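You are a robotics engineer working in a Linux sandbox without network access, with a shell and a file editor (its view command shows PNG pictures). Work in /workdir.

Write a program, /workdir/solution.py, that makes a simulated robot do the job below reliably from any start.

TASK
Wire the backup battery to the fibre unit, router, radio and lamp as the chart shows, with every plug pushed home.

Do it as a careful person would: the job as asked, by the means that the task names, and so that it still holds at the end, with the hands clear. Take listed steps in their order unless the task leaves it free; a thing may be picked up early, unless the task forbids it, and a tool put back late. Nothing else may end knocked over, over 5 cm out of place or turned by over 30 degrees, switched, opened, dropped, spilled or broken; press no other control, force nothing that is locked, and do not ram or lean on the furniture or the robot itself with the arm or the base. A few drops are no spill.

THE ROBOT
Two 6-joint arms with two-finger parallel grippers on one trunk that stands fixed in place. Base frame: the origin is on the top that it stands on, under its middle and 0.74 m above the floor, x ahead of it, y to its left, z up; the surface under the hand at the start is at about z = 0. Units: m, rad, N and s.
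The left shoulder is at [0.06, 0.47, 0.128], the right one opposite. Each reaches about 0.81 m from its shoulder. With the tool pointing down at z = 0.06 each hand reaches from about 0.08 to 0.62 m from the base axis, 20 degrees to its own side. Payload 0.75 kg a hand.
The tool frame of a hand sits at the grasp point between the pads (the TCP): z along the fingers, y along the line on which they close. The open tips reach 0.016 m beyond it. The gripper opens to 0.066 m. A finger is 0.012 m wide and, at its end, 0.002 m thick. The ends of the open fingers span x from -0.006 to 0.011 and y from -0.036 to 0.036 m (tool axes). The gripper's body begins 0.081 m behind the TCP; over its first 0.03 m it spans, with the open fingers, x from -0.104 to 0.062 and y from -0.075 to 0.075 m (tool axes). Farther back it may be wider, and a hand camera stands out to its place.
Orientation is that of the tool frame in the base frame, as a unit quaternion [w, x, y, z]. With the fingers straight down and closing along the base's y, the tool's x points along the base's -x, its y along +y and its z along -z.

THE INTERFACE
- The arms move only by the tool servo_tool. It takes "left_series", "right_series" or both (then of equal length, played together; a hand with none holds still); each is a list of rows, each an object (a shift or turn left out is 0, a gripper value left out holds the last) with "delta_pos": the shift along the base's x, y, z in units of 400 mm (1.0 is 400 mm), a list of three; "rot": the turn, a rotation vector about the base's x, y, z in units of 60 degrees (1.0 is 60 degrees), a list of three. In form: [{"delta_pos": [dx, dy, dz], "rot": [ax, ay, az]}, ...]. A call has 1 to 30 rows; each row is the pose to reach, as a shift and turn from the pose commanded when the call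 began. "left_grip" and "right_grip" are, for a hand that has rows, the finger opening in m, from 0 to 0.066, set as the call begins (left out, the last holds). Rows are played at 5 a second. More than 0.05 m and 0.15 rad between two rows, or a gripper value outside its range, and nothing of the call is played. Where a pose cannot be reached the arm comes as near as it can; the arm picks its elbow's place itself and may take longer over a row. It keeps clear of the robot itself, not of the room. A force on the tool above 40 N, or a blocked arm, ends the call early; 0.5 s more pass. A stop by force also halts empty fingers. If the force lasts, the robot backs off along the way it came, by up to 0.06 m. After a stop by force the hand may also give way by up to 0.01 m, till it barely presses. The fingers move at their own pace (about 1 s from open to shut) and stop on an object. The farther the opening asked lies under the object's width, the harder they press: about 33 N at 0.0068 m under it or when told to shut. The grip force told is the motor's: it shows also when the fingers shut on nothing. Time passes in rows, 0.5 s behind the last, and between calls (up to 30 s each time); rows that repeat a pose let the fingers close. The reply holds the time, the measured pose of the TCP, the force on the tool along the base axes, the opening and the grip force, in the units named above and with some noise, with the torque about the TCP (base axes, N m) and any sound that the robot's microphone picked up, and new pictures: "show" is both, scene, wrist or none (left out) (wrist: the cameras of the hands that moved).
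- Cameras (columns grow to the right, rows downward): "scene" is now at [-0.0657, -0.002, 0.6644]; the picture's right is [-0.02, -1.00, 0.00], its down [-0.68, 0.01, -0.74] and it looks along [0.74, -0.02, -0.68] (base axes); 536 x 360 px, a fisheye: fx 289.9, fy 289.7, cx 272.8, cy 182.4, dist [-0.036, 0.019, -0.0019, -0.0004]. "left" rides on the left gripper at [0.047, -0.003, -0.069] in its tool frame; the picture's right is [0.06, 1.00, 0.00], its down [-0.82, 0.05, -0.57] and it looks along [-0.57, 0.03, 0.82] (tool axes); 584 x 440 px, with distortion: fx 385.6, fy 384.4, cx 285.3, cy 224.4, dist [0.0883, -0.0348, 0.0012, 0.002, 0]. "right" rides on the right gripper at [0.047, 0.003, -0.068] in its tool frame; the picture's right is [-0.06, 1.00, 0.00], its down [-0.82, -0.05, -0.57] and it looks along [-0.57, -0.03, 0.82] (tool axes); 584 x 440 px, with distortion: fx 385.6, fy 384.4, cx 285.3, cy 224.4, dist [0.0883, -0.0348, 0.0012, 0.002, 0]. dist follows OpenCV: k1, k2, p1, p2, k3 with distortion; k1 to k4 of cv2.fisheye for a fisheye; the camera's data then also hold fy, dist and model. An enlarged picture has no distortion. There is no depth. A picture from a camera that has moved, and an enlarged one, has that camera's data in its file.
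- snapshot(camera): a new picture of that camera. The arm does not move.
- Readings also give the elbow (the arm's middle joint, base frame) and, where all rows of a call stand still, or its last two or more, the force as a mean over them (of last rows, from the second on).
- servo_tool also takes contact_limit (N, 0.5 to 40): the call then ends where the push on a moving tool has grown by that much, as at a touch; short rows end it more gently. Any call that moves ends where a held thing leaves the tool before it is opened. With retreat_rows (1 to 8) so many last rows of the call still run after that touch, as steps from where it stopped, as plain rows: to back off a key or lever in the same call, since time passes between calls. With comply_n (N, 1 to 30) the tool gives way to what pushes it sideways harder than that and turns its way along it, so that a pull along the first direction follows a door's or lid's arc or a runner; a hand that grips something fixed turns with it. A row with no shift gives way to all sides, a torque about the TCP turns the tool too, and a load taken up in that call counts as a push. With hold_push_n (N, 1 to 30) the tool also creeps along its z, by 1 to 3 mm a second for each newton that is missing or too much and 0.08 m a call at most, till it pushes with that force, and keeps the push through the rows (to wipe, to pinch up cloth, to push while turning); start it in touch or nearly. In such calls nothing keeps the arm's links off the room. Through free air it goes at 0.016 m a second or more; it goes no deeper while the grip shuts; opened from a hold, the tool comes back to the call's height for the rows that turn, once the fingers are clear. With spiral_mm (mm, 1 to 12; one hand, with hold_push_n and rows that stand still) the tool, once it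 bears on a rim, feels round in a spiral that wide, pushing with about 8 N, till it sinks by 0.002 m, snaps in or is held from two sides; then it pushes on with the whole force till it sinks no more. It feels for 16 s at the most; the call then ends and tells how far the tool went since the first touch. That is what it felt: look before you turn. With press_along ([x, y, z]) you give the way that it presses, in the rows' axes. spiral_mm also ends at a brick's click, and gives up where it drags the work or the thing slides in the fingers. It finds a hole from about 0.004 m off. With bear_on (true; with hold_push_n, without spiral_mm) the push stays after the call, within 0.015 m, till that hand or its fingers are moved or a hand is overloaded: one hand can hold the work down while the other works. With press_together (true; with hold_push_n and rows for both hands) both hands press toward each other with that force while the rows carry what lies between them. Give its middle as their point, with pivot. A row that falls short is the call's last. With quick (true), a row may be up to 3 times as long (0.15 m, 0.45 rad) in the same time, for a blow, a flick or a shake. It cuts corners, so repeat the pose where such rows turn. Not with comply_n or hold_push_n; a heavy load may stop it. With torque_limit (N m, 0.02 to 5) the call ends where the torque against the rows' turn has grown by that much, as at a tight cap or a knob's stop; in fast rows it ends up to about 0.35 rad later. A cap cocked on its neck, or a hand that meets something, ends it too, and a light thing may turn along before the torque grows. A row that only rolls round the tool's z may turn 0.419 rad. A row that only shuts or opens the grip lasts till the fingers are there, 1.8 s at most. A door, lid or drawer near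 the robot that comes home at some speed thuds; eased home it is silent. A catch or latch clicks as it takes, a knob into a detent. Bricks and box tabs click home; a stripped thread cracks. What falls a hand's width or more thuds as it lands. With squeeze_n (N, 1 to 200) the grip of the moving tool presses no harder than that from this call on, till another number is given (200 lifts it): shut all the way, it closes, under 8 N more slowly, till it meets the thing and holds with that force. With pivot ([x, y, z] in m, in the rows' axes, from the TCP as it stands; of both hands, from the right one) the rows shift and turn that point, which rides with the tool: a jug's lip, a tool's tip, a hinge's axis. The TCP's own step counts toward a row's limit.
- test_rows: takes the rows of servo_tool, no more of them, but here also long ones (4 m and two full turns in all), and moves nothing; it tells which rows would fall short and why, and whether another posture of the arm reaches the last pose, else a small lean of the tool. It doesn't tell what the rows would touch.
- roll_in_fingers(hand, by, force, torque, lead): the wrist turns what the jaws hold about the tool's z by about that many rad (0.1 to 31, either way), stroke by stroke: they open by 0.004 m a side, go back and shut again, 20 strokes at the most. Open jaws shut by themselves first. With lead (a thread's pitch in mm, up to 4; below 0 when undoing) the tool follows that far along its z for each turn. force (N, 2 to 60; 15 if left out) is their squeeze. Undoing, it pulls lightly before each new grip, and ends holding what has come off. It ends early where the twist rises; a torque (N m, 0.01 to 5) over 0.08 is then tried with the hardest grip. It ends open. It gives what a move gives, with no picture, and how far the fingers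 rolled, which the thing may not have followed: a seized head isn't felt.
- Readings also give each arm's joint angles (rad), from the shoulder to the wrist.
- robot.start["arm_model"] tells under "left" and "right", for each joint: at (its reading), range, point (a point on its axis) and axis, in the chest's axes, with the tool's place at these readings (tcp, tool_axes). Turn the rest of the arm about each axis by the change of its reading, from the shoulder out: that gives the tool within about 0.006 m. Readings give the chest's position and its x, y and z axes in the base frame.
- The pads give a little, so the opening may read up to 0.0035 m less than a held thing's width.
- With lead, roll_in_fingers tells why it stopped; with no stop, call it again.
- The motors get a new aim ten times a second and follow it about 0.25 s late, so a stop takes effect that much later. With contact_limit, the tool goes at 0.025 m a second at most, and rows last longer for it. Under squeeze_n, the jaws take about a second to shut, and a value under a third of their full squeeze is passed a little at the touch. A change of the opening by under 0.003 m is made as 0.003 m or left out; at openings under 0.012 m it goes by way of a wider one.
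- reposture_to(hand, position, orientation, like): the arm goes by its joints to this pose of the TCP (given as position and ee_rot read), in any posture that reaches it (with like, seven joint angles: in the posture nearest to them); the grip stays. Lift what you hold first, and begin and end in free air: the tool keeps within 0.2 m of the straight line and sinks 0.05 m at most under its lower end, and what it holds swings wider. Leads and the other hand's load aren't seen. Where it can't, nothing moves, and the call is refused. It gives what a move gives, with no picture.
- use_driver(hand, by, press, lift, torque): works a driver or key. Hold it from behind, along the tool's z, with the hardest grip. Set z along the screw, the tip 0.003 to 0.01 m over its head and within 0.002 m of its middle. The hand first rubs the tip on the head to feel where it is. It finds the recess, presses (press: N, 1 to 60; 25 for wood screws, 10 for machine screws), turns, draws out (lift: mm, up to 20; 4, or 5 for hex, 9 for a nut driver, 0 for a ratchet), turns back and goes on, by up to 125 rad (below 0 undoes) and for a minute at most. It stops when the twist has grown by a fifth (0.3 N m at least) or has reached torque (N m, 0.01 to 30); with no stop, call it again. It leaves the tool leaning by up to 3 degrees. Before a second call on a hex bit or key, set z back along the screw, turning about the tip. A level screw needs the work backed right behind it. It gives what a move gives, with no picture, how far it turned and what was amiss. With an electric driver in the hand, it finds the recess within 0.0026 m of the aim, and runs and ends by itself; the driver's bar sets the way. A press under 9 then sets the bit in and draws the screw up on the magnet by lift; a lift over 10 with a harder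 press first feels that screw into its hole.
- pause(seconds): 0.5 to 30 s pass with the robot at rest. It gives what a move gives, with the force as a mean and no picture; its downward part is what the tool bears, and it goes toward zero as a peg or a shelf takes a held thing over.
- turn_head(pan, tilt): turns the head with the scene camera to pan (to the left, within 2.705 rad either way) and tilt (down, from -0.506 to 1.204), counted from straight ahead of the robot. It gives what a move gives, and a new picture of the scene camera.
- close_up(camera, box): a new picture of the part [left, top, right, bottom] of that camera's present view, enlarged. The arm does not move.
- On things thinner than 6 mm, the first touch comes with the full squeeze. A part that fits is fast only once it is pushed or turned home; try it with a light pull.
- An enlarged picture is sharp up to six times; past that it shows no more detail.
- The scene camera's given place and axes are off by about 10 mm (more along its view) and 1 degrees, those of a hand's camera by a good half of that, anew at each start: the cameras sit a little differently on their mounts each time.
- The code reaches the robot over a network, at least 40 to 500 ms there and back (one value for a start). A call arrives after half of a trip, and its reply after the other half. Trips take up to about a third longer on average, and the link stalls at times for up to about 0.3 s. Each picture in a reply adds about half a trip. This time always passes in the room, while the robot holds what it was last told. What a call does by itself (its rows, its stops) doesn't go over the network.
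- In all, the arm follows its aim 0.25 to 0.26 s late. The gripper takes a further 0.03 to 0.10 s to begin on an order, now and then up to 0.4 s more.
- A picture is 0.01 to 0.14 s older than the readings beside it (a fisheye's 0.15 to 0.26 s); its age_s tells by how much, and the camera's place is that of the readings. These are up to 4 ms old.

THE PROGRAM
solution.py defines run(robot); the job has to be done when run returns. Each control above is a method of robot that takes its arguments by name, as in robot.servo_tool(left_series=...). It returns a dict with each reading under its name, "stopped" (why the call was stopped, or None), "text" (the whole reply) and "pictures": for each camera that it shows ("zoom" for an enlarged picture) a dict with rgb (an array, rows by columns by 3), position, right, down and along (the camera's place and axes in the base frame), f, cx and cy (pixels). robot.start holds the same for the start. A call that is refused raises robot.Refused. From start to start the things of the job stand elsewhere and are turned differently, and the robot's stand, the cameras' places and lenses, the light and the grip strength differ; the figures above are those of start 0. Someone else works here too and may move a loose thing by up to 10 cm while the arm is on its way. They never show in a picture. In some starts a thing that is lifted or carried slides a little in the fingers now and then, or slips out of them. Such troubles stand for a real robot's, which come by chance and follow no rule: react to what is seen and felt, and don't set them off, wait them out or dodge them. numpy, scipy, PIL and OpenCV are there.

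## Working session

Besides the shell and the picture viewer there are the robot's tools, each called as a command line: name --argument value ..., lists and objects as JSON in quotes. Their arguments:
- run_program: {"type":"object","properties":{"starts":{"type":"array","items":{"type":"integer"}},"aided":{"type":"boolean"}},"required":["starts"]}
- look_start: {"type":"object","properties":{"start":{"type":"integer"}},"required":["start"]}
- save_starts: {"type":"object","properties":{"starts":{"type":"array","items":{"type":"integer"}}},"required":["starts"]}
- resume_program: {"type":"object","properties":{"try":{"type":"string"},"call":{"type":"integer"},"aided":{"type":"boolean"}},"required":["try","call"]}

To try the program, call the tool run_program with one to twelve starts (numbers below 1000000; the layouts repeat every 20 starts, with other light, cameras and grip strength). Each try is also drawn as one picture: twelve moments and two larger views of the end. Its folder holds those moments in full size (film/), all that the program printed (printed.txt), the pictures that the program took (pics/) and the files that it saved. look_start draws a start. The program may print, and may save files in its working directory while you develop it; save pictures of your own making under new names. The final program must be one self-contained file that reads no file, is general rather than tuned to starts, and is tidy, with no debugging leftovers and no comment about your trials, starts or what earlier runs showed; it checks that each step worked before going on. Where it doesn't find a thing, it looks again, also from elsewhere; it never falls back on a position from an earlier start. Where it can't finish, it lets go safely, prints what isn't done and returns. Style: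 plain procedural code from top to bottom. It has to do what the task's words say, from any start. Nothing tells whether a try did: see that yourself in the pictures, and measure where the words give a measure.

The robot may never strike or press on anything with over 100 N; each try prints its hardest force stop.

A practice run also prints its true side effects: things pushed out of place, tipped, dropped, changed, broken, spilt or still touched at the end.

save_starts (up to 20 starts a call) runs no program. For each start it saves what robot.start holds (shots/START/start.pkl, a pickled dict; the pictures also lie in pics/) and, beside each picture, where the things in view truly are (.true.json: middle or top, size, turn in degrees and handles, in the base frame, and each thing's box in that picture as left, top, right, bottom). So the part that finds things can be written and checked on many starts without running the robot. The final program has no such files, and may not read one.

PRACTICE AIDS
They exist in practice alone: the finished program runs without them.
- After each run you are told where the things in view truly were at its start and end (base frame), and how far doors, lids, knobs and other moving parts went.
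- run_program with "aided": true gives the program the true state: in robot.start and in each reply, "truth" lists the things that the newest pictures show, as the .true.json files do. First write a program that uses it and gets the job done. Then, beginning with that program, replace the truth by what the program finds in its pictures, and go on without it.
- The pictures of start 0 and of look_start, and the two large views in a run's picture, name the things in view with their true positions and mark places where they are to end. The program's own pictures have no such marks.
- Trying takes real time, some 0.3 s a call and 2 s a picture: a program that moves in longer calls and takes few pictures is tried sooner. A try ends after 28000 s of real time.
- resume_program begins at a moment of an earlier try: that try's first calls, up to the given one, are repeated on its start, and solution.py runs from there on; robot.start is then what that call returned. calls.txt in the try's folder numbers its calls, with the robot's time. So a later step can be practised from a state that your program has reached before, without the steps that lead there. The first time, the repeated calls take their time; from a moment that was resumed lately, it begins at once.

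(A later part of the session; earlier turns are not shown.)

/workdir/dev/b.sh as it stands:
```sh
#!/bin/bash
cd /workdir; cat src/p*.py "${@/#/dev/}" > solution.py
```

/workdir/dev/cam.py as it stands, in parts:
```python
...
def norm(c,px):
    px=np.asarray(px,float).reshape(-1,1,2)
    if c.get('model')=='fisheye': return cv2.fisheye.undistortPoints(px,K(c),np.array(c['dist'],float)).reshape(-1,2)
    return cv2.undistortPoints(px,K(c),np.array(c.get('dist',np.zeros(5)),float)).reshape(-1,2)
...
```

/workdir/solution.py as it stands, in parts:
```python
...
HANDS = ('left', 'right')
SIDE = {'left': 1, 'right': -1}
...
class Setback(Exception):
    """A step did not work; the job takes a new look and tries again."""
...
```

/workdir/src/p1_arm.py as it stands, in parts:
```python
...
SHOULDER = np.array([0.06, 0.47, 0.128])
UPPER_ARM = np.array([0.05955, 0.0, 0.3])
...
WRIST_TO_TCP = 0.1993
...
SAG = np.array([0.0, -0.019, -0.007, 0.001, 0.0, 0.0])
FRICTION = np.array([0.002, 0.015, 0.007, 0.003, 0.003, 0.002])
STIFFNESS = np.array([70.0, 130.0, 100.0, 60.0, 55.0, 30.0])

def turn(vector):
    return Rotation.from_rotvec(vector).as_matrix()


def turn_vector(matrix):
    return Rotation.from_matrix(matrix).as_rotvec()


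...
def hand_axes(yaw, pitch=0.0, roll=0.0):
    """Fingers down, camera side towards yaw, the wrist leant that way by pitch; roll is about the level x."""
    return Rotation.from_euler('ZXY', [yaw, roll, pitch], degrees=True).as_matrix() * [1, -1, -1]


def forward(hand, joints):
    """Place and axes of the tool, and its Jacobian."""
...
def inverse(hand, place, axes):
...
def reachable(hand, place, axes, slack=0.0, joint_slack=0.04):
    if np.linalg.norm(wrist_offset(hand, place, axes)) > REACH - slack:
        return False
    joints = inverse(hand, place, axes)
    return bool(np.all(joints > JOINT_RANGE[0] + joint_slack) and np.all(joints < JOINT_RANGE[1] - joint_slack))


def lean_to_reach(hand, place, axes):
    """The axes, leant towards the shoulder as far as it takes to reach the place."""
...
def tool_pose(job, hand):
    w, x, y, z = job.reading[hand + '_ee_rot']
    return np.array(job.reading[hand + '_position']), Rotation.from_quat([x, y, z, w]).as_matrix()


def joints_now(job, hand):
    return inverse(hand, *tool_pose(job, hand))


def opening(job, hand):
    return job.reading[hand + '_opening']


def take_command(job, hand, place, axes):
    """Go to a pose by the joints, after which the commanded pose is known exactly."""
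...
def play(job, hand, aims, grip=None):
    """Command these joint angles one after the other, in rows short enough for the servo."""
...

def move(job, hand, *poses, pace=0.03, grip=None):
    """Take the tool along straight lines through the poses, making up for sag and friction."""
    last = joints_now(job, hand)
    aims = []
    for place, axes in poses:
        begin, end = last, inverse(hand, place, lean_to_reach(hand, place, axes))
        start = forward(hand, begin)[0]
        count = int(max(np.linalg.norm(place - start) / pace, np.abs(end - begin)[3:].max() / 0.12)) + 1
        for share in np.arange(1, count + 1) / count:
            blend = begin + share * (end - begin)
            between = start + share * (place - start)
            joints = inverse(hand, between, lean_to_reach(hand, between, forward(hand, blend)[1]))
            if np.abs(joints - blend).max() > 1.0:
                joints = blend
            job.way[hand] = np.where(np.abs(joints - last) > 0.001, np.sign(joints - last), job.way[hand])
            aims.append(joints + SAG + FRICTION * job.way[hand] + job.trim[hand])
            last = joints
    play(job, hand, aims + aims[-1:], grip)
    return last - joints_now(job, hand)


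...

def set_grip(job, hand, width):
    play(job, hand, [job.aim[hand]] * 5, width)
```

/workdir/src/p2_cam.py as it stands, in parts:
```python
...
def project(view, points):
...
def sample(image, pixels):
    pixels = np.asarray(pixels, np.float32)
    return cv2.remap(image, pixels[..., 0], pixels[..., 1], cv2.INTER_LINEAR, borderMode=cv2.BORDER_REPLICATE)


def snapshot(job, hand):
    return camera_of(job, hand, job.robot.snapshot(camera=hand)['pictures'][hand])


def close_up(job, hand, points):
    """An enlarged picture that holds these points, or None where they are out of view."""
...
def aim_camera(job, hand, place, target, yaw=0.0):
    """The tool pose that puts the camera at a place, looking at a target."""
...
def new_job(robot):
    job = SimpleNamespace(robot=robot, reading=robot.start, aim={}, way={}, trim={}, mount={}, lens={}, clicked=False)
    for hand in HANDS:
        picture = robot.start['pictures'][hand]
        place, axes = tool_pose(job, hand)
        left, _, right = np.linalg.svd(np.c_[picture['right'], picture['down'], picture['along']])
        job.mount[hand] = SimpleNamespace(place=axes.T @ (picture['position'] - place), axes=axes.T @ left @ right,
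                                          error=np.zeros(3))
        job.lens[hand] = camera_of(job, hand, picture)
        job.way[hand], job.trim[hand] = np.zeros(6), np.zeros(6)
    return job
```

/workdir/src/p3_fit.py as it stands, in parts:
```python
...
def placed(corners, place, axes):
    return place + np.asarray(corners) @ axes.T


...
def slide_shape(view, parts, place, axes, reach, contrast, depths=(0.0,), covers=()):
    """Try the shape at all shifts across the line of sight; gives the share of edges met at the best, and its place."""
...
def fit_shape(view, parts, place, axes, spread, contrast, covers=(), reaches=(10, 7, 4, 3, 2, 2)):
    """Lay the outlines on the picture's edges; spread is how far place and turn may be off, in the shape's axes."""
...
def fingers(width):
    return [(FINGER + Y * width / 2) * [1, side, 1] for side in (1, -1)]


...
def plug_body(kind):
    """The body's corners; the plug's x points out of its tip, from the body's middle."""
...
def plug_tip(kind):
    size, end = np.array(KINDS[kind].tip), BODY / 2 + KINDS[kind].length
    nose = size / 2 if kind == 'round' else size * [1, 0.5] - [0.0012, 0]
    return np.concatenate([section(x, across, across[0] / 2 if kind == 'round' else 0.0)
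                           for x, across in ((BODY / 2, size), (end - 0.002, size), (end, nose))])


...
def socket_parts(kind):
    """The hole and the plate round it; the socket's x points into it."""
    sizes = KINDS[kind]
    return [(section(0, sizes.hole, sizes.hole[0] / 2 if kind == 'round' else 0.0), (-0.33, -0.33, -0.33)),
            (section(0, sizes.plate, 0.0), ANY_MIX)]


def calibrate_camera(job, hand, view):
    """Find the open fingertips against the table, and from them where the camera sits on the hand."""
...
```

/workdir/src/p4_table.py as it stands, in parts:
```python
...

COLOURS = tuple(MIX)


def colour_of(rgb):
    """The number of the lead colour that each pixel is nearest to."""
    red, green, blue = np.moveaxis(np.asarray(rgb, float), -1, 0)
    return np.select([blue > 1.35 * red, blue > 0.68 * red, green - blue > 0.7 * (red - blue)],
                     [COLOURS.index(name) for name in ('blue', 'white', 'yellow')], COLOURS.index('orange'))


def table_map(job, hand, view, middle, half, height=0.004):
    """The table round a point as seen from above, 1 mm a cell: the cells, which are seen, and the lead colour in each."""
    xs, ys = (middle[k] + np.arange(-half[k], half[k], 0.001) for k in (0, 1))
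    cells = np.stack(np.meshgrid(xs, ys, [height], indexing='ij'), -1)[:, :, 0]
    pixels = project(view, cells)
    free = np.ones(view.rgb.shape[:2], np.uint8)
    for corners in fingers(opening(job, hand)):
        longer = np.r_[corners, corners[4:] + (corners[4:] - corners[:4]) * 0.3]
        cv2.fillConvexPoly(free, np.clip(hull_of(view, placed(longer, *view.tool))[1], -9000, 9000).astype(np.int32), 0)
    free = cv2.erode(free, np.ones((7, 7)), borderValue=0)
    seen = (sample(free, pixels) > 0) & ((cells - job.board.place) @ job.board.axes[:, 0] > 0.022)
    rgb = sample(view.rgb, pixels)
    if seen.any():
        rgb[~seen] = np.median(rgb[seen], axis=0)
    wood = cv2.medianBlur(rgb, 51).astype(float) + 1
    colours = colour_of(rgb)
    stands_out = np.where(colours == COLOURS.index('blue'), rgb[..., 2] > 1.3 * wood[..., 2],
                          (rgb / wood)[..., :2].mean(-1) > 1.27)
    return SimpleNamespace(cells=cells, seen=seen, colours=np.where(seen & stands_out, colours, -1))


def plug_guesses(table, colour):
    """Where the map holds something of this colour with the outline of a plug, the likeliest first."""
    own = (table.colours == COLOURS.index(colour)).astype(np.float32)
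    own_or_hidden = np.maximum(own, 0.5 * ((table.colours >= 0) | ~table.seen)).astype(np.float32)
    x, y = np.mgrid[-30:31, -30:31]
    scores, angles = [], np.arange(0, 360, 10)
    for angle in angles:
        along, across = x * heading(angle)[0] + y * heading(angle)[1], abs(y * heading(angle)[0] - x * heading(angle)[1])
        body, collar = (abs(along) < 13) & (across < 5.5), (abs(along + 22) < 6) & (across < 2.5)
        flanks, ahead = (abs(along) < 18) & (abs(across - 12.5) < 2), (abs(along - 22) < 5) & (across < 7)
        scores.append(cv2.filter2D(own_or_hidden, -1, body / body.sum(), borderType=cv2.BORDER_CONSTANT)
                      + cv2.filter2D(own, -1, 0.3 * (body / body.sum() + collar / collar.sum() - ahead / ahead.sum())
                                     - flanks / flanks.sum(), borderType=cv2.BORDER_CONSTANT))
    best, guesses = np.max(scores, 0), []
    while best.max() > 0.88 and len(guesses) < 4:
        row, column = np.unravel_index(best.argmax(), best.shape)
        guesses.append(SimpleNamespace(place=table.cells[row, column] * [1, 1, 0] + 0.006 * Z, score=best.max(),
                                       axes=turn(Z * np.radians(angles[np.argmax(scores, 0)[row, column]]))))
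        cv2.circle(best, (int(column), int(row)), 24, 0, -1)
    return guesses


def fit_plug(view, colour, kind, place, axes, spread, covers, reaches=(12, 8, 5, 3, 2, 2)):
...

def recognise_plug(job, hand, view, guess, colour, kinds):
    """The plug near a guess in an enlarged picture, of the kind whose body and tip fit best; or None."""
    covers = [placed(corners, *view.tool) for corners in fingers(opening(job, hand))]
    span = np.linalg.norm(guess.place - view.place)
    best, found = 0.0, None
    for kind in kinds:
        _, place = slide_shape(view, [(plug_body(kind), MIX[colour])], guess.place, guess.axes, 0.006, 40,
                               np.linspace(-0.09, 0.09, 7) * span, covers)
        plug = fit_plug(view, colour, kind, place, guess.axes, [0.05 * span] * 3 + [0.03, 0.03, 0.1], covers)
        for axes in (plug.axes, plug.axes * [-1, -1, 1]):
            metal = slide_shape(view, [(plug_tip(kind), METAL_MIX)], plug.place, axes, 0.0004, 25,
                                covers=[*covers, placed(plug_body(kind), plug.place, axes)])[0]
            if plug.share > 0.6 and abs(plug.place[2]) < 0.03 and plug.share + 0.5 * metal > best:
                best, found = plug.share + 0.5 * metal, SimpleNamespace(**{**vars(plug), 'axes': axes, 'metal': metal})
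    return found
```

View /workdir/view/m.png

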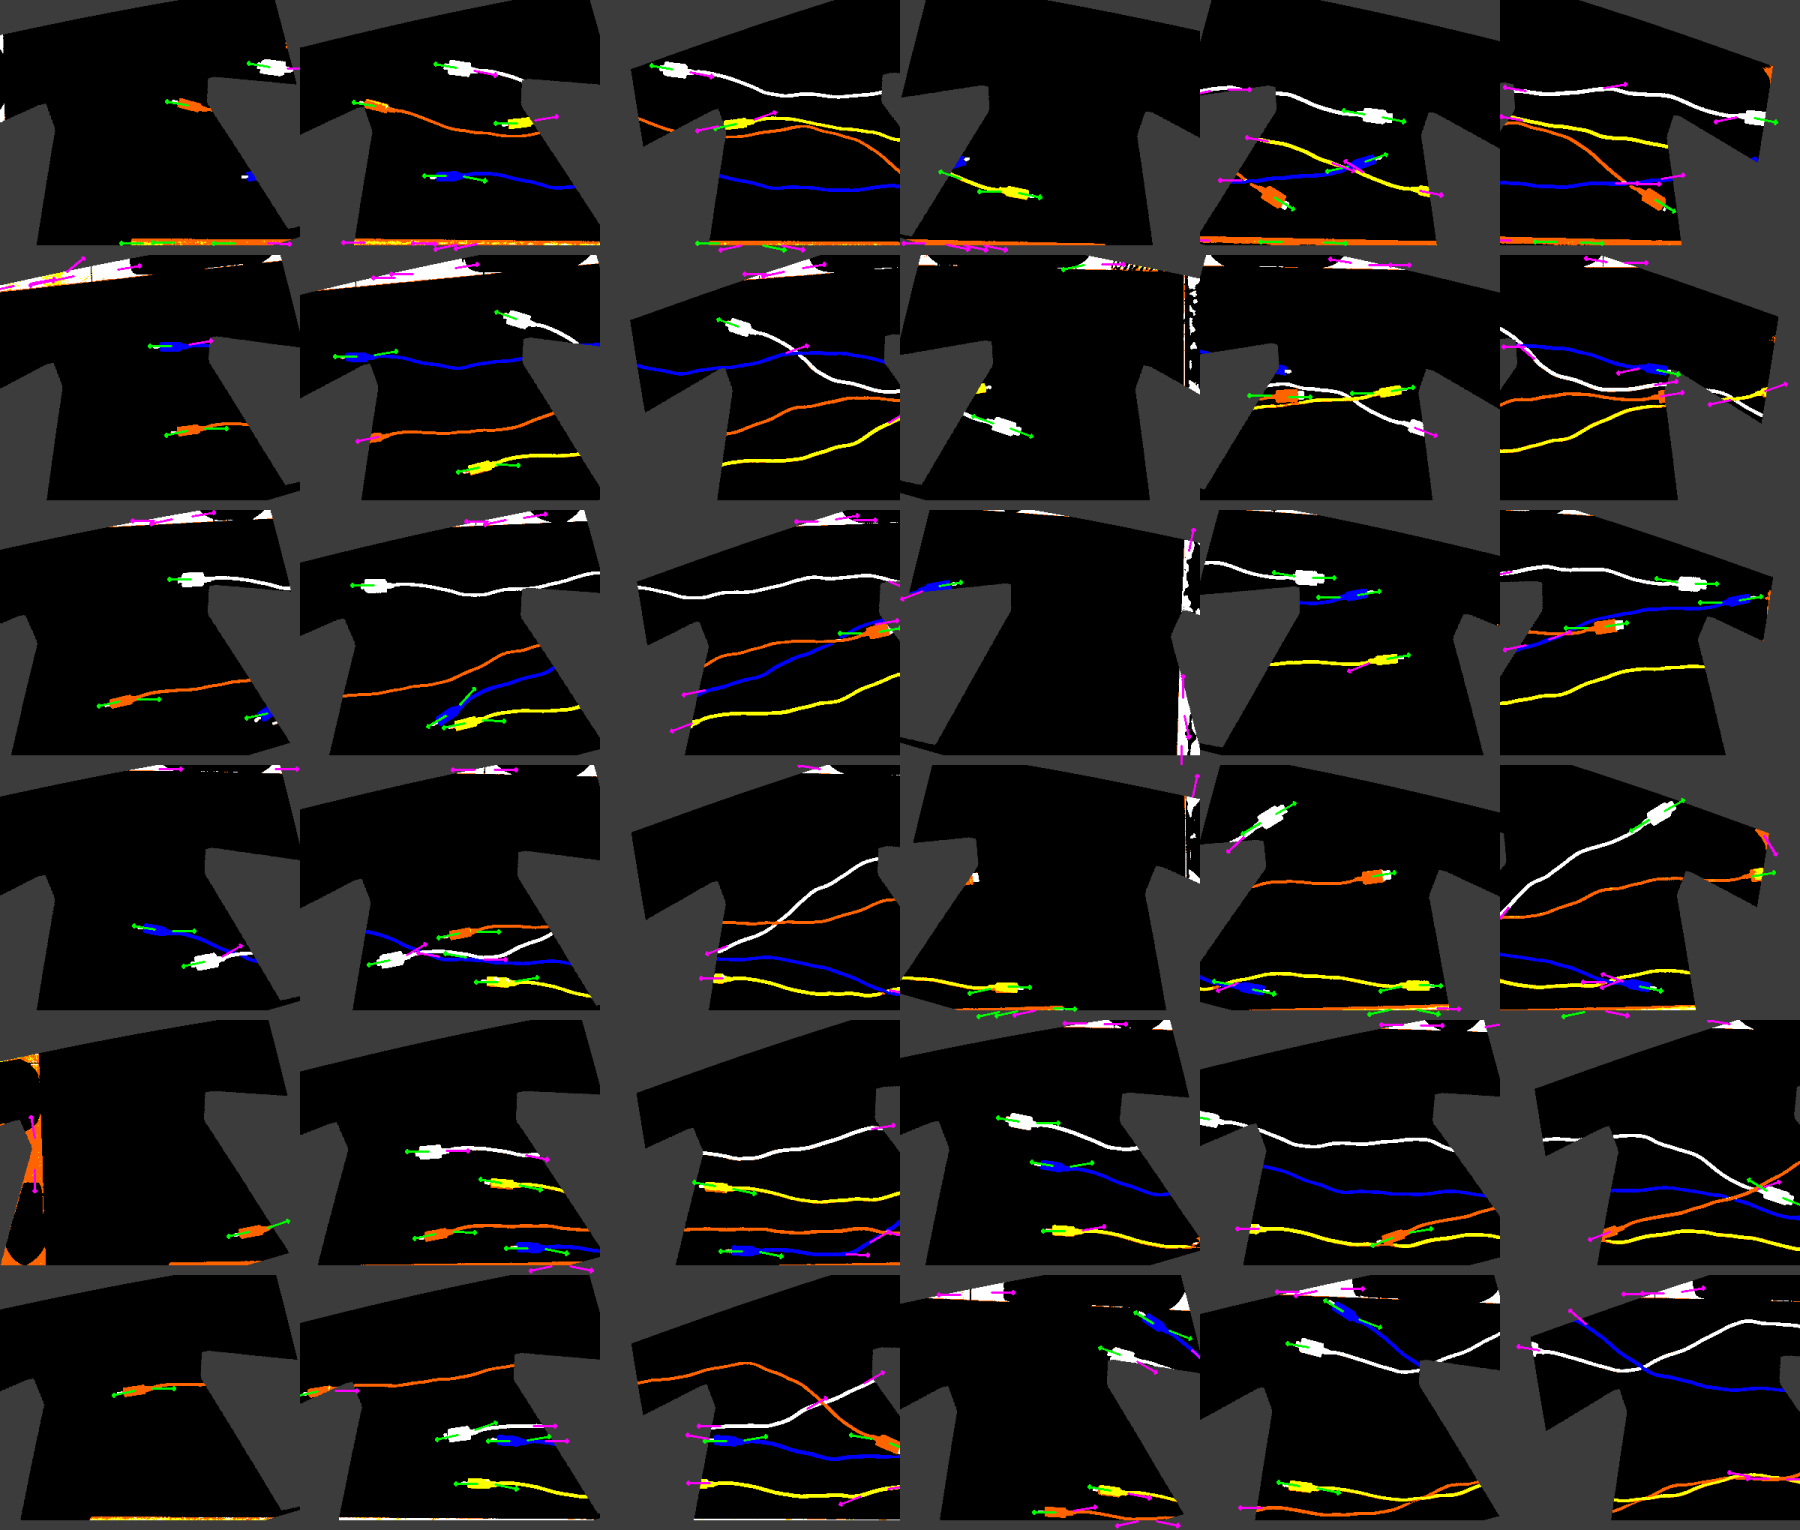

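```bash
cd /workdir; python3 - <<'E'
s=open('src/p4_table.py').read()
s=s.replace("""    seen = (sample(free, pixels) > 0) & ((cells - job.board.place) @ job.board.axes[:, 0] > 0.022)
""","""    ahead = (cells - job.board.place) @ job.board.axes[:, 0]
    seen = (sample(free, pixels) > 0) & (ahead > BOARD_EDGE)
""")
s=s.replace("COLOURS = tuple(MIX)\n","COLOURS = tuple(MIX)\nBOARD_EDGE = 0.014\n")
s=s.replace("best.max() > 0.88 and len(guesses) < 4","best.max() > 1.1 and len(guesses) < 6").replace("(int(column), int(row)), 24, 0, -1)","(int(column), int(row)), 30, 0, -1)")
a=s.index("def recognise_plug")
s=s[:a]+'''def recognise_plug(job, hand, guess, colour, kinds, reach=0.006):
    """Enlarge a guess; gives the plug there, of the kind whose body and tip fit best, or None."""
    view = close_up(job, hand, guess.place + box(*[(-0.024 - reach, 0.024 + reach)] * 2, [0.0]))
    if view is None:
        return None
    covers = [placed(corners, *view.tool) for corners in fingers(opening(job, hand))]
    span = np.linalg.norm(guess.place - view.place)
    best, found = 0.0, None
    for kind in kinds:
        score, place = slide_shape(view, [(plug_body(kind), MIX[colour])], guess.place, guess.axes, reach, 40,
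                                   np.linspace(-0.09, 0.09, 7) * span, covers)
        plug = fit_plug(view, colour, kind, place, guess.axes, [0.05 * span] * 3 + [0.03, 0.03, 0.1], covers)
        body = placed(plug_body(kind), plug.place, plug.axes)
        metal = slide_shape(view, [(plug_tip(kind), METAL_MIX)], plug.place, plug.axes, 0.0003, 25, covers=[*covers, body])[0]
        top = sample(view.smooth, project(view, placed(box(np.linspace(-0.012, 0.012, 9), (-0.003, 0, 0.003), [0.002]),
                                                       plug.place, plug.axes))[None])
        own = colour_of(np.median(top[0], axis=0)) == COLOURS.index(colour)
        trace('recognise', colour, kind, score, plug.share, metal, own, plug.place)
        if own and plug.share > 0.6 and abs(plug.place[2]) < 0.03 and plug.share + 0.5 * metal > best:
            best, found = plug.share + 0.5 * metal, plug
    return found


# Where the camera stands and where it looks, across the table, for the looks that cover one side of it.
LOOKS = ((0.50, 0.50), (0.36, 0.36), (0.22, 0.22), (0.11, 0.06))


def look_down(job, hand, across, towards):
    """Look at the table from above; gives its map."""
    ahead = job.board.place[0] + 0.16
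    for height in (0.32, 0.30, 0.28):
        pose = aim_camera(job, hand, np.array([ahead, across, height]), (ahead - 0.005, towards, 0), 25 * SIDE[hand] * abs(across) / 0.5)
        if reachable(hand, *pose):
            break
    travel(job, hand, *pose, grip=0.066)
    return table_map(job, hand, snapshot(job, hand), (ahead + 0.005, towards), (0.16, 0.18))


def looks_from(across):
    """All the looks at the table, those nearest to a place first."""
    looks = [(hand, SIDE[hand] * stand, SIDE[hand] * towards) for hand in HANDS for stand, towards in LOOKS]
    return sorted(looks, key=lambda look: abs(look[2] - across))


def find_plug(job, colour, kind, kinds, across):
    """Look over the table, from a place outwards, for a loose plug of this colour and kind."""
    for hand, stand, towards in looks_from(across):
        guesses = plug_guesses(look_down(job, hand, stand, towards), colour)
        for guess in sorted(guesses, key=lambda guess: (guess.score < 1.4, abs(guess.place[1] - across))):
            plug = recognise_plug(job, hand, guess, colour, kinds)
            if plug and plug.kind == kind:
                return plug
    raise Setback('no loose %s plug is in sight' % colour)


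'''
open('src/p4_table.py','w').write(s)

s=open('src/p1_arm.py').read()
a=s.index("def move("); b=s.index("def set_grip")
s=s[:a]+'''def joint_path(hand, joints, poses, pace):
    """Joint angles along straight lines through the poses."""
    path = [joints]
    for place, axes in poses:
        begin, end = path[-1], inverse(hand, place, lean_to_reach(hand, place, axes))
        start = forward(hand, begin)[0]
        count = int(max(np.linalg.norm(place - start) / pace, np.abs(end - begin)[3:].max() / 0.12)) + 1
        for share in np.arange(1, count + 1) / count:
            blend = begin + share * (end - begin)
            between = start + share * (place - start)
            joints = inverse(hand, between, lean_to_reach(hand, between, forward(hand, blend)[1]))
            path.append(joints if np.abs(joints - blend).max() < 1.0 else blend)
    return np.array(path)


def move(job, hand, *poses, pace=0.03, grip=None):
    """Take the tool through the poses, making up for sag and friction; gives how far each joint fell short."""
    path = joint_path(hand, joints_now(job, hand), poses, pace)
    ways = np.clip(np.diff(path, axis=0) / 0.0006, -1, 1)
    aims = list(path[1:] + SAG + job.trim[hand] + FRICTION * ways)
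    play(job, hand, aims + aims[-1:] * HOLD + [path[-1] + SAG + job.trim[hand] + KEEP * FRICTION * ways[-1]], grip)
    return path[-1] - joints_now(job, hand)


def settle(job, hand, place, axes, tolerance=0.001, tries=4):
    """Move to a pose in free air, and correct till the readings agree with it."""
    for _ in range(tries):
        short = move(job, hand, (place, axes), pace=0.012)
        if np.linalg.norm(tool_pose(job, hand)[0] - place) < tolerance:
            break
        job.trim[hand] = np.clip(job.trim[hand] + 0.5 * short, -0.03, 0.03)


'''+s[b:]
s=s.replace("STIFFNESS =","HOLD, KEEP = 2, 0.0\nSTIFFNESS =")
open('src/p1_arm.py','w').write(s)
E
cat > src/p35_room.py <<'E'
# ---------------------------------------------------------------- keeping clear of the things on the board

# Boxes in the board's frame (its origin lies under the middle of the battery's face): x from, y from, x to, y to, top.
OBSTACLES = np.array([[-0.13, -0.106, 0.0, 0.106, 0.108],      # battery
                      [-0.074, -0.062, -0.056, 0.062, 0.149],  # its handle
                      [-0.06, 0.13, 0.0, 0.27, 0.106],         # radio
                      [-0.055, 0.21, -0.035, 0.255, 0.196],    # its aerial
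                      [-0.09, 0.305, -0.005, 0.387, 0.153],    # lamp
                      [-0.09, -0.39, 0.0, 0.39, 0.070],        # router, fibre unit and the lamp's foot
                      [-0.095, -0.27, -0.07, -0.15, 0.172],    # the router's aerials
                      [-0.30, -0.19, -0.16, 0.19, 0.40]])      # chart
HAND = np.concatenate([box((-0.015, 0.017), (-0.035, 0.035), [-0.025]),
                       box((-0.022, 0.03), (-0.05, 0.0, 0.05), [-0.06]),
                       box((-0.03, 0.005, 0.04), np.linspace(-0.075, 0.075, 9), (-0.081, -0.11)),
                       box((-0.04, -0.055, -0.07, -0.085), (-0.022, 0.0, 0.022), [-0.099]),
                       box([-0.104], (-0.022, 0.0, 0.022), (-0.11, -0.13)),
                       box([0.065], (-0.022, 0.022), (-0.065, -0.1))])
ARM_RADIUS = 0.042


def is_clear(job, hand, joints):
    """Whether hand and arm keep off the table and the things on the board, with room for the readings' errors."""
    place, axes, _ = forward(hand, joints)
    shoulder, wrist = SHOULDER * [1, SIDE[hand], 1], place - axes[:, 2] * WRIST_TO_TCP
    elbow = shoulder + turn(-Z * SIDE[hand] * joints[0]) @ turn(Y * joints[1]) @ UPPER_ARM
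    links = np.r_[np.linspace(shoulder, elbow, 10), np.linspace(elbow, wrist, 14), np.linspace(wrist, place, 6)[1:3]]
    points = (np.r_[placed(HAND, place, axes), links] - job.board.place) @ job.board.axes
    room = np.r_[0.002 + 0.06 * np.linalg.norm(HAND, axis=1), np.full(len(links), ARM_RADIUS)]
    beyond = np.maximum(points[:, None] - OBSTACLES[:, 2:], 0)
    beyond[..., :2] = np.maximum(beyond[..., :2], OBSTACLES[:, :2] - points[:, None, :2])
    return bool(np.all(np.minimum(np.linalg.norm(beyond, axis=2).min(1), points[:, 2]) > room))


def feasible(job, hand, place, axes, slack=0.004):
    return reachable(hand, place, axes, slack, 0.1) and is_clear(job, hand, inverse(hand, place, axes))


def travel(job, hand, place, axes, grip=None, heights=(0.10, 0.14, 0.18, 0.22), pace=0.035):
    """Go up, across and down to a pose, no higher than it takes to keep clear; the other arm makes way first."""
    if job.busy not in (None, hand):
        park(job, job.busy)
    job.busy = hand
    start, start_axes = tool_pose(job, hand)
    for height in heights:
        poses = [(np.r_[start[:2], max(start[2], height)], start_axes), (np.r_[place[:2], max(place[2], height)], axes),
                 (place, axes)]
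        path = joint_path(hand, joints_now(job, hand), poses[:2], 0.02)
        if all(is_clear(job, hand, joints) for joints in path if forward(hand, joints)[0][2] > height - 0.005):
            break
    move(job, hand, *poses, pace=pace, grip=grip)


def park_pose(hand):
    return np.array([0.42, 0.46 * SIDE[hand], 0.22]), hand_axes(100 * SIDE[hand])


def park(job, hand):
    job.busy = hand
    travel(job, hand, *park_pose(hand), heights=(0.14, 0.18, 0.22))
    take_command(job, hand, *park_pose(hand))
    job.trim[hand], job.busy = np.zeros(6), None


E
cat > src/p5_board.py <<'E'
# ---------------------------------------------------------------- the board and its sockets

# Each socket's kind and its distance to the left of the battery's middle.
SOCKETS = {'9 V': ('round', -0.075), '12 V': ('round', -0.025), 'USB A': ('flat', 0.025), 'USB B': ('flat', 0.075),
           'router': ('round', -0.202), 'fibre unit': ('round', -0.346), 'radio': ('small', 0.198), 'lamp': ('round', 0.346)}
PORTS = tuple(SOCKETS)[:4]
SOCKET_HEIGHT = 0.042
INWARDS = np.diag([-1.0, -1.0, 1.0])


def match_ports(view, face):
    """How well and where a row of dark holes in light plates lies on the upright plane at this distance."""
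    ys, zs = np.arange(-0.30, 0.26, 0.001), np.arange(0.01, 0.075, 0.001)
    cells = np.stack(np.meshgrid([face], ys, zs, indexing='ij'), -1)[0]
    light = sample(view.smooth.min(2), project(view, cells))
    scores = []
    for kind, across in (SOCKETS[port] for port in PORTS):
        wide = round((KINDS[kind].plate[0] + KINDS[kind].hole[0]) * 250)
        rim = np.min([np.roll(light, step, (0, 1)) for step in ((wide, 0), (-wide, 0), (0, 5), (0, -5))], axis=0)
        spot = cv2.dilate(np.clip((rim - light) / (rim + 20), 0, 1), np.ones((3, 3)))
        scores.append(np.roll(spot, -round(across * 1000), 0))
    total = np.sort(scores, axis=0)[:3].mean(0)
    return total.max(), cells[np.unravel_index(total.argmax(), total.shape)]


def find_board(job):
    """Find the battery's ports; the devices stand in a row with them."""
    for hand, stand, towards in (('left', 0.13, 0.0), ('right', -0.13, -0.03), ('left', 0.17, 0.07), ('right', -0.17, -0.1)):
        travel(job, hand, *aim_camera(job, hand, np.array([0.47, stand, 0.21]), (0.30, towards, 0.04), 15 * SIDE[hand]))
        view = snapshot(job, hand)
        score, place = max((match_ports(view, face) for face in np.arange(0.23, 0.385, 0.005)), key=lambda match: match[0])
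        parts = [(corners - Y * SOCKETS[port][1], mix) for port in PORTS for corners, mix in socket_parts(SOCKETS[port][0])]
        covers = [placed(corners, *view.tool) for corners in fingers(opening(job, hand))]
        fit = fit_shape(view, parts, place, INWARDS, [0.01] * 3 + [0.05] * 3, 15, covers, (4, 3, 2, 2))
        trace('board', score, place, fit.share, fit.place)
        if score > 0.3 and fit.share > 0.6:
            job.board = SimpleNamespace(place=fit.place * [1, 1, 0], axes=np.eye(3))
            return
    raise Setback('the battery is not in sight')


def tool_for(place, axes, held):
    """The tool pose that puts what it holds, given in the tool's frame, at this pose."""
    tool_axes = axes @ held.axes.T
    return place - tool_axes @ held.place, tool_axes


def plug_before(socket, gap):
    """The pose of a plug whose tip is this far in front of the socket."""
    return socket.place - socket.axes[:, 0] * (gap + KINDS[socket.kind].length + BODY / 2), socket.axes


def fit_socket(view, socket, reach, covers):
    parts = socket_parts(socket.kind)
    _, place = slide_shape(view, parts, socket.place, socket.axes, reach, 40, np.linspace(-reach, reach, 9), covers)
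    return fit_shape(view, parts, place, socket.axes, [reach / 3] * 3 + [0.06] * 3, 10, covers)


def look_at_socket(job, socket, reach):
    """Stand the empty hand in front of a socket, as it will hold the plug; gives the picture and the socket's fit."""
    hand = 'left' if socket.place[1] > 0 else 'right'
    axes = hand_axes(10 * SIDE[hand], 12)
    place = socket.place + [0.06, 0, 0.03]
    travel(job, hand, place, lean_to_reach(hand, place, axes), grip=0.045, heights=(0.07, 0.1, 0.14, 0.18))
    view = close_up(job, hand, placed(box((-0.03, 0), *[(-0.016 - reach, 0.016 + reach)] * 2), socket.place, socket.axes))
    if view is None:
        raise Setback('the socket of the %s is out of view' % socket.name)
    return hand, view, fit_socket(view, socket, reach, [placed(corners, *view.tool) for corners in fingers(opening(job, hand))])


def find_sockets(job):
    """Look at each socket from near by, and lay the board's frame along them."""
    job.sockets = {}
    for name in ('USB A', 'USB B', 'radio', 'lamp', '12 V', '9 V', 'router', 'fibre unit'):
        kind, across = SOCKETS[name]
        socket = SimpleNamespace(name=name, kind=kind, axes=job.board.axes @ INWARDS, across=across,
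                                 place=placed([0, across, SOCKET_HEIGHT], job.board.place, job.board.axes))
        for reach in (0.016, 0.024):
            _, view, fit = look_at_socket(job, socket, reach)
            trace('socket', name, fit.share, fit.place, np.degrees(turn_vector(fit.axes @ INWARDS)))
            if fit.share > 0.6:
                break
        else:
            raise Setback('the socket of the %s is not in sight' % name)
        socket.place = fit.place
        job.sockets[name] = socket
        offsets = np.array([known.across for known in job.sockets.values()])
        places = np.array([known.place for known in job.sockets.values()])
        spread = offsets - offsets.mean()
        job.board.axes = turn(-Z * (spread @ places[:, 0]) / (spread @ spread + 0.005))
        job.board.place = (places.mean(0) - job.board.axes[:, 1] * offsets.mean()) * [1, 1, 0]


def calibrate_cameras(job):
    for hand in HANDS:
        for across in (0.40, 0.30, 0.22, 0.35):
            travel(job, hand, *aim_camera(job, hand, np.array([0.48, across * SIDE[hand], 0.28]),
                                          (0.46, across * SIDE[hand], 0), 20 * SIDE[hand]), grip=0.04, heights=(0.2,))
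            set_grip(job, hand, 0.04)
            view = close_up(job, hand, placed(box((-0.015, 0.02), (-0.042, 0.042), [0.016]), *tool_pose(job, hand)))
            if calibrate_camera(job, hand, view):
                break
        else:
            raise Setback('the %s fingertips are not in sight' % hand)


E
python3 - <<'E'
s=open('/workdir/src/p2_cam.py').read()
s=s.replace("aim={}, way={}, trim={}, mount={}, lens={}, clicked=False)","aim={}, trim={}, mount={}, lens={}, clicked=False,\n                          busy=None, board=SimpleNamespace(place=0.33 * X, axes=np.eye(3)))")
s=s.replace("job.way[hand], job.trim[hand] = np.zeros(6), np.zeros(6)","job.trim[hand] = np.zeros(6)")
open('/workdir/src/p2_cam.py','w').write(s)
E
cat > dev/trace.py <<'E'

import time as _time
_LOG=[]
def _fmt(a):
    if isinstance(a,(float,np.floating)): return '%.4g'%a if abs(a)>=0.1 else '%.4f'%a
    if isinstance(a,(np.ndarray,list,tuple)): return '['+' '.join(_fmt(b) for b in a)+']'
    return str(a)
def trace(*a):
    with open('trace.txt','a') as f: f.write(' '.join(_fmt(b) for b in a)+'\n')
E
cat >> dev/off.py <<'E'
def trace(*a): print(*a)
E
cat > dev/d2.py <<'E'
def run(robot):
    global HOLD,KEEP
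    job=new_job(robot)
    for hand in HANDS: take_command(job,hand,*park_pose(hand))
    calibrate_cameras(job); trace([job.mount[h].error for h in HANDS])
    find_board(job); find_sockets(job); trace(job.board.place,np.degrees(turn_vector(job.board.axes)))
    rng=np.random.default_rng(0)
    for name,hand in (('router','right'),('USB B','left')):
        s=job.sockets[name]; P=s.place+[0.05,0,0.012]; A=hand_axes(0,12)
        travel(job,hand,P,A)
        for HOLD,KEEP in ((1,1.0),(2,0.0),(4,0.0),(2,0.5)):
            settle(job,hand,P,A); E=[];Dr=[];Q=[]
            for i in range(10):
                d=rng.normal(size=3)*0.0012; r=rng.normal(size=3)*0.01*(i%2)
                p=P+d; sh=move(job,hand,(p,turn(r)@A)); a=tool_pose(job,hand)[0]
                job.reading=robot.pause(seconds=1.5); b=tool_pose(job,hand)[0]
                E.append(a-p); Dr.append(b-a); Q.append(sh)
            trace(name,HOLD,KEEP,'mean',np.mean(E,0)*1000,'std',np.std(E,0)*1000,'drift',np.sqrt(np.mean(np.square(Dr),0))*1000,'q',np.mean(Q,0)*1000,np.std(Q,0)*1000)
E
dev/b.sh trace.py d2.py; python3 -c "exec(open('solution.py').read())"
```

```text
Traceback (most recent call last):
  File "<string>", line 1, in <module>
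    exec(open('solution.py').read())
    ~~~~^^^^^^^^^^^^^^^^^^^^^^^^^^^^
  File "<string>", line 281, in <module>
NameError: name 'box' is not defined
```

run_program --starts '[0]'

```text
start 0: the program crashed; ended at 0 s after 0 calls; force stops 0; side effects: none; picture: runs/020_start0/film.png
truly, at the start (base frame, m): yellow lead middle [0.447, -0.094, 0.003]; yellow round plug middle [0.478, 0.149, 0.006], turned 7.0 degrees; yellow round plug middle [0.386, -0.333, 0.006], turned 170.0 degrees; blue lead middle [0.4, -0.004, 0.004]; blue round plug middle [0.407, 0.242, 0.006], turned 3.0 degrees; blue round plug middle [0.424, -0.248, 0.006], turned -162.0 degrees; white lead middle [0.516, -0.017, 0.003]; white flat plug middle [0.485, -0.26, 0.005], turned 173.0 degrees; white small flat plug middle [0.548, 0.226, 0.005], turned -7.0 degrees; orange lead middle [0.457, 0.096, 0.003]; orange flat plug middle [0.377, -0.128, 0.005], turned 148.0 degrees
truly, at the end (base frame, m): yellow lead middle [0.447, -0.094, 0.003]; yellow round plug middle [0.478, 0.149, 0.006], turned 7.0 degrees; yellow round plug middle [0.386, -0.333, 0.006], turned 170.0 degrees; blue lead middle [0.4, -0.004, 0.004]; blue round plug middle [0.407, 0.242, 0.006], turned 3.0 degrees; blue round plug middle [0.424, -0.248, 0.006], turned -162.0 degrees; white lead middle [0.516, -0.017, 0.003]; white flat plug middle [0.485, -0.26, 0.005], turned 173.0 degrees; white small flat plug middle [0.548, 0.226, 0.005], turned -7.0 degrees; orange lead middle [0.457, 0.096, 0.003]; orange flat plug middle [0.377, -0.128, 0.005], turned 148.0 degrees
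Traceback (most recent call last):
  File "solution.py", line 281, in <module>
    HAND = np.concatenate([box((-0.015, 0.017), (-0.035, 0.035), [-0.025]),
                           ^^^
NameError: name 'box' is not defined
```

```bash
cd /workdir; mv src/p5_board.py src/p6_board.py; mv src/p4_table.py src/p5_table.py; mv src/p35_room.py src/p4_room.py; cat > dev/b.sh <<'E'
#!/bin/bash
cd /workdir; cat src/p*.py "${@/#/dev/}" > solution.py; python3 -c "exec(open('solution.py').read())" && (python3 -m pyflakes solution.py 2>/dev/null | head; true)
E
dev/b.sh trace.py d2.py
```

```text
(no output)
```

run_program --starts '[0]'

```text
start 0: the program ran to its end; ended at 427 s after 226 calls; force stops 0; side effects: none; picture: runs/021_start0/film.png
truly, at the start (base frame, m): yellow lead middle [0.447, -0.094, 0.003]; yellow round plug middle [0.478, 0.149, 0.006], turned 7.0 degrees; yellow round plug middle [0.386, -0.333, 0.006], turned 170.0 degrees; blue lead middle [0.4, -0.004, 0.004]; blue round plug middle [0.407, 0.242, 0.006], turned 3.0 degrees; blue round plug middle [0.424, -0.248, 0.006], turned -162.0 degrees; white lead middle [0.516, -0.017, 0.003]; white flat plug middle [0.485, -0.26, 0.005], turned 173.0 degrees; white small flat plug middle [0.548, 0.226, 0.005], turned -7.0 degrees; orange lead middle [0.457, 0.096, 0.003]; orange flat plug middle [0.377, -0.128, 0.005], turned 148.0 degrees
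truly, at the end (base frame, m): yellow lead middle [0.447, -0.094, 0.003]; yellow round plug middle [0.478, 0.149, 0.006], turned 7.0 degrees; yellow round plug middle [0.386, -0.333, 0.006], turned 170.0 degrees; blue lead middle [0.4, -0.004, 0.004]; blue round plug middle [0.407, 0.242, 0.006], turned 3.0 degrees; blue round plug middle [0.424, -0.248, 0.006], turned -162.0 degrees; white lead middle [0.516, -0.017, 0.003]; white flat plug middle [0.485, -0.26, 0.005], turned 173.0 degrees; orange lead middle [0.457, 0.096, 0.003]; orange flat plug middle [0.377, -0.128, 0.005], turned 148.0 degrees
```

```bash
cd /workdir; cat runs/021_start0/trace.txt
```

```text
[[-0.0011 -0.0021 -0.0064] [0.0046 0.0028 -0.0068]]
board 0.5289 [0.325 -0.0220 0.0420] 1 [0.3225 -0.0252 0.0384]
socket USB A 0.9943 [0.3191 0.0070 0.0384] [-2.992 -3.182 -0.31]
socket USB B 1 [0.316 0.0477 0.0383] [0.0493 -3.734 0.2604]
socket radio 0.9437 [0.317 0.1743 0.0387] [0.4387 -4.029 0.0625]
socket lamp 0.935 [0.3187 0.3226 0.0393] [0.9774 -2.72 0.0782]
socket 12 V 0.9587 [0.3199 -0.0450 0.0395] [-2.973 -2.743 -0.0167]
socket 9 V 0.9174 [0.3208 -0.0961 0.0408] [-2.88 -1.801 0.1405]
socket router 0.9091 [0.3197 -0.2279 0.0416] [-3.125 -1.033 0.7441]
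socket fibre unit 0.9504 [0.3158 -0.3744 0.0419] [-3.545 -0.8896 0.9575]
[0.3184 -0.0235 0.0000] [0.0000 0.0000 -0.0174]
router 1 1 mean [0.3516 -0.3199 1.078] std [0.3835 0.4417 0.8391] drift [0.2915 0.2049 0.2145] q [0.327 1.477 1.854 1.897 -3.101 -0.1145] [1.063 1.86 1.903 1.955 2.344 3.427]
router 2 0.0000 mean [0.2464 0.0014 0.8495] std [0.4366 0.7872 1.034] drift [0.1761 0.1817 0.2074] q [-0.0317 1.243 1.371 0.864 -1.701 0.435] [1.584 2.552 2.891 1.458 2.326 2.293]
router 4 0.0000 mean [-0.1449 0.1802 0.8312] std [0.7734 0.4493 1.176] drift [0.1414 0.1 0.2324] q [-0.8165 1.78 0.418 0.5323 -1.329 0.1433] [0.97 2.788 3.314 1.848 2.185 2.262]
router 2 0.5 mean [-0.1634 0.5388 0.5409] std [0.621 0.4688 0.9132] drift [0.2 0.0894 0.1449] q [-0.6352 2.236 -1.271 -1.609 2.187 0.9876] [1.994 2.564 1.843 1.886 1.932 3.629]
USB B 1 1 mean [-0.2315 0.7252 -0.6254] std [0.4764 0.5145 0.6269] drift [0.1949 0.0775 0.3564] q [0.1672 2.003 -5.794 0.967 3.065 2.751] [1.006 1.583 3.075 1.536 2.582 1.978]
USB B 2 0.0000 mean [0.0844 0.5928 0.8592] std [0.456 0.4354 0.8892] drift [0.1000 0.1612 0.504] q [0.9444 2.532 -1.826 -0.2484 -0.8405 0.1531] [1.054 1.505 4.647 1.198 3.747 2.492]
USB B 4 0.0000 mean [-0.3639 -0.1829 0.7171] std [0.4724 0.4989 1.476] drift [0.2408 0.2098 0.8877] q [-0.6191 2.368 -1.861 -0.4017 1.121 -2.678] [1.281 2.535 5.024 1.761 4.762 2.054]
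USB B 2 0.5 mean [-0.6859 0.3427 -0.4962] std [0.7181 0.8603 1.19] drift [0.2665 0.2864 0.6434] q [-0.2164 -2.077 1.567 -0.9712 -4.697 -0.2188] [1.068 2.452 6.349 2.049 3.983 2.451]
```

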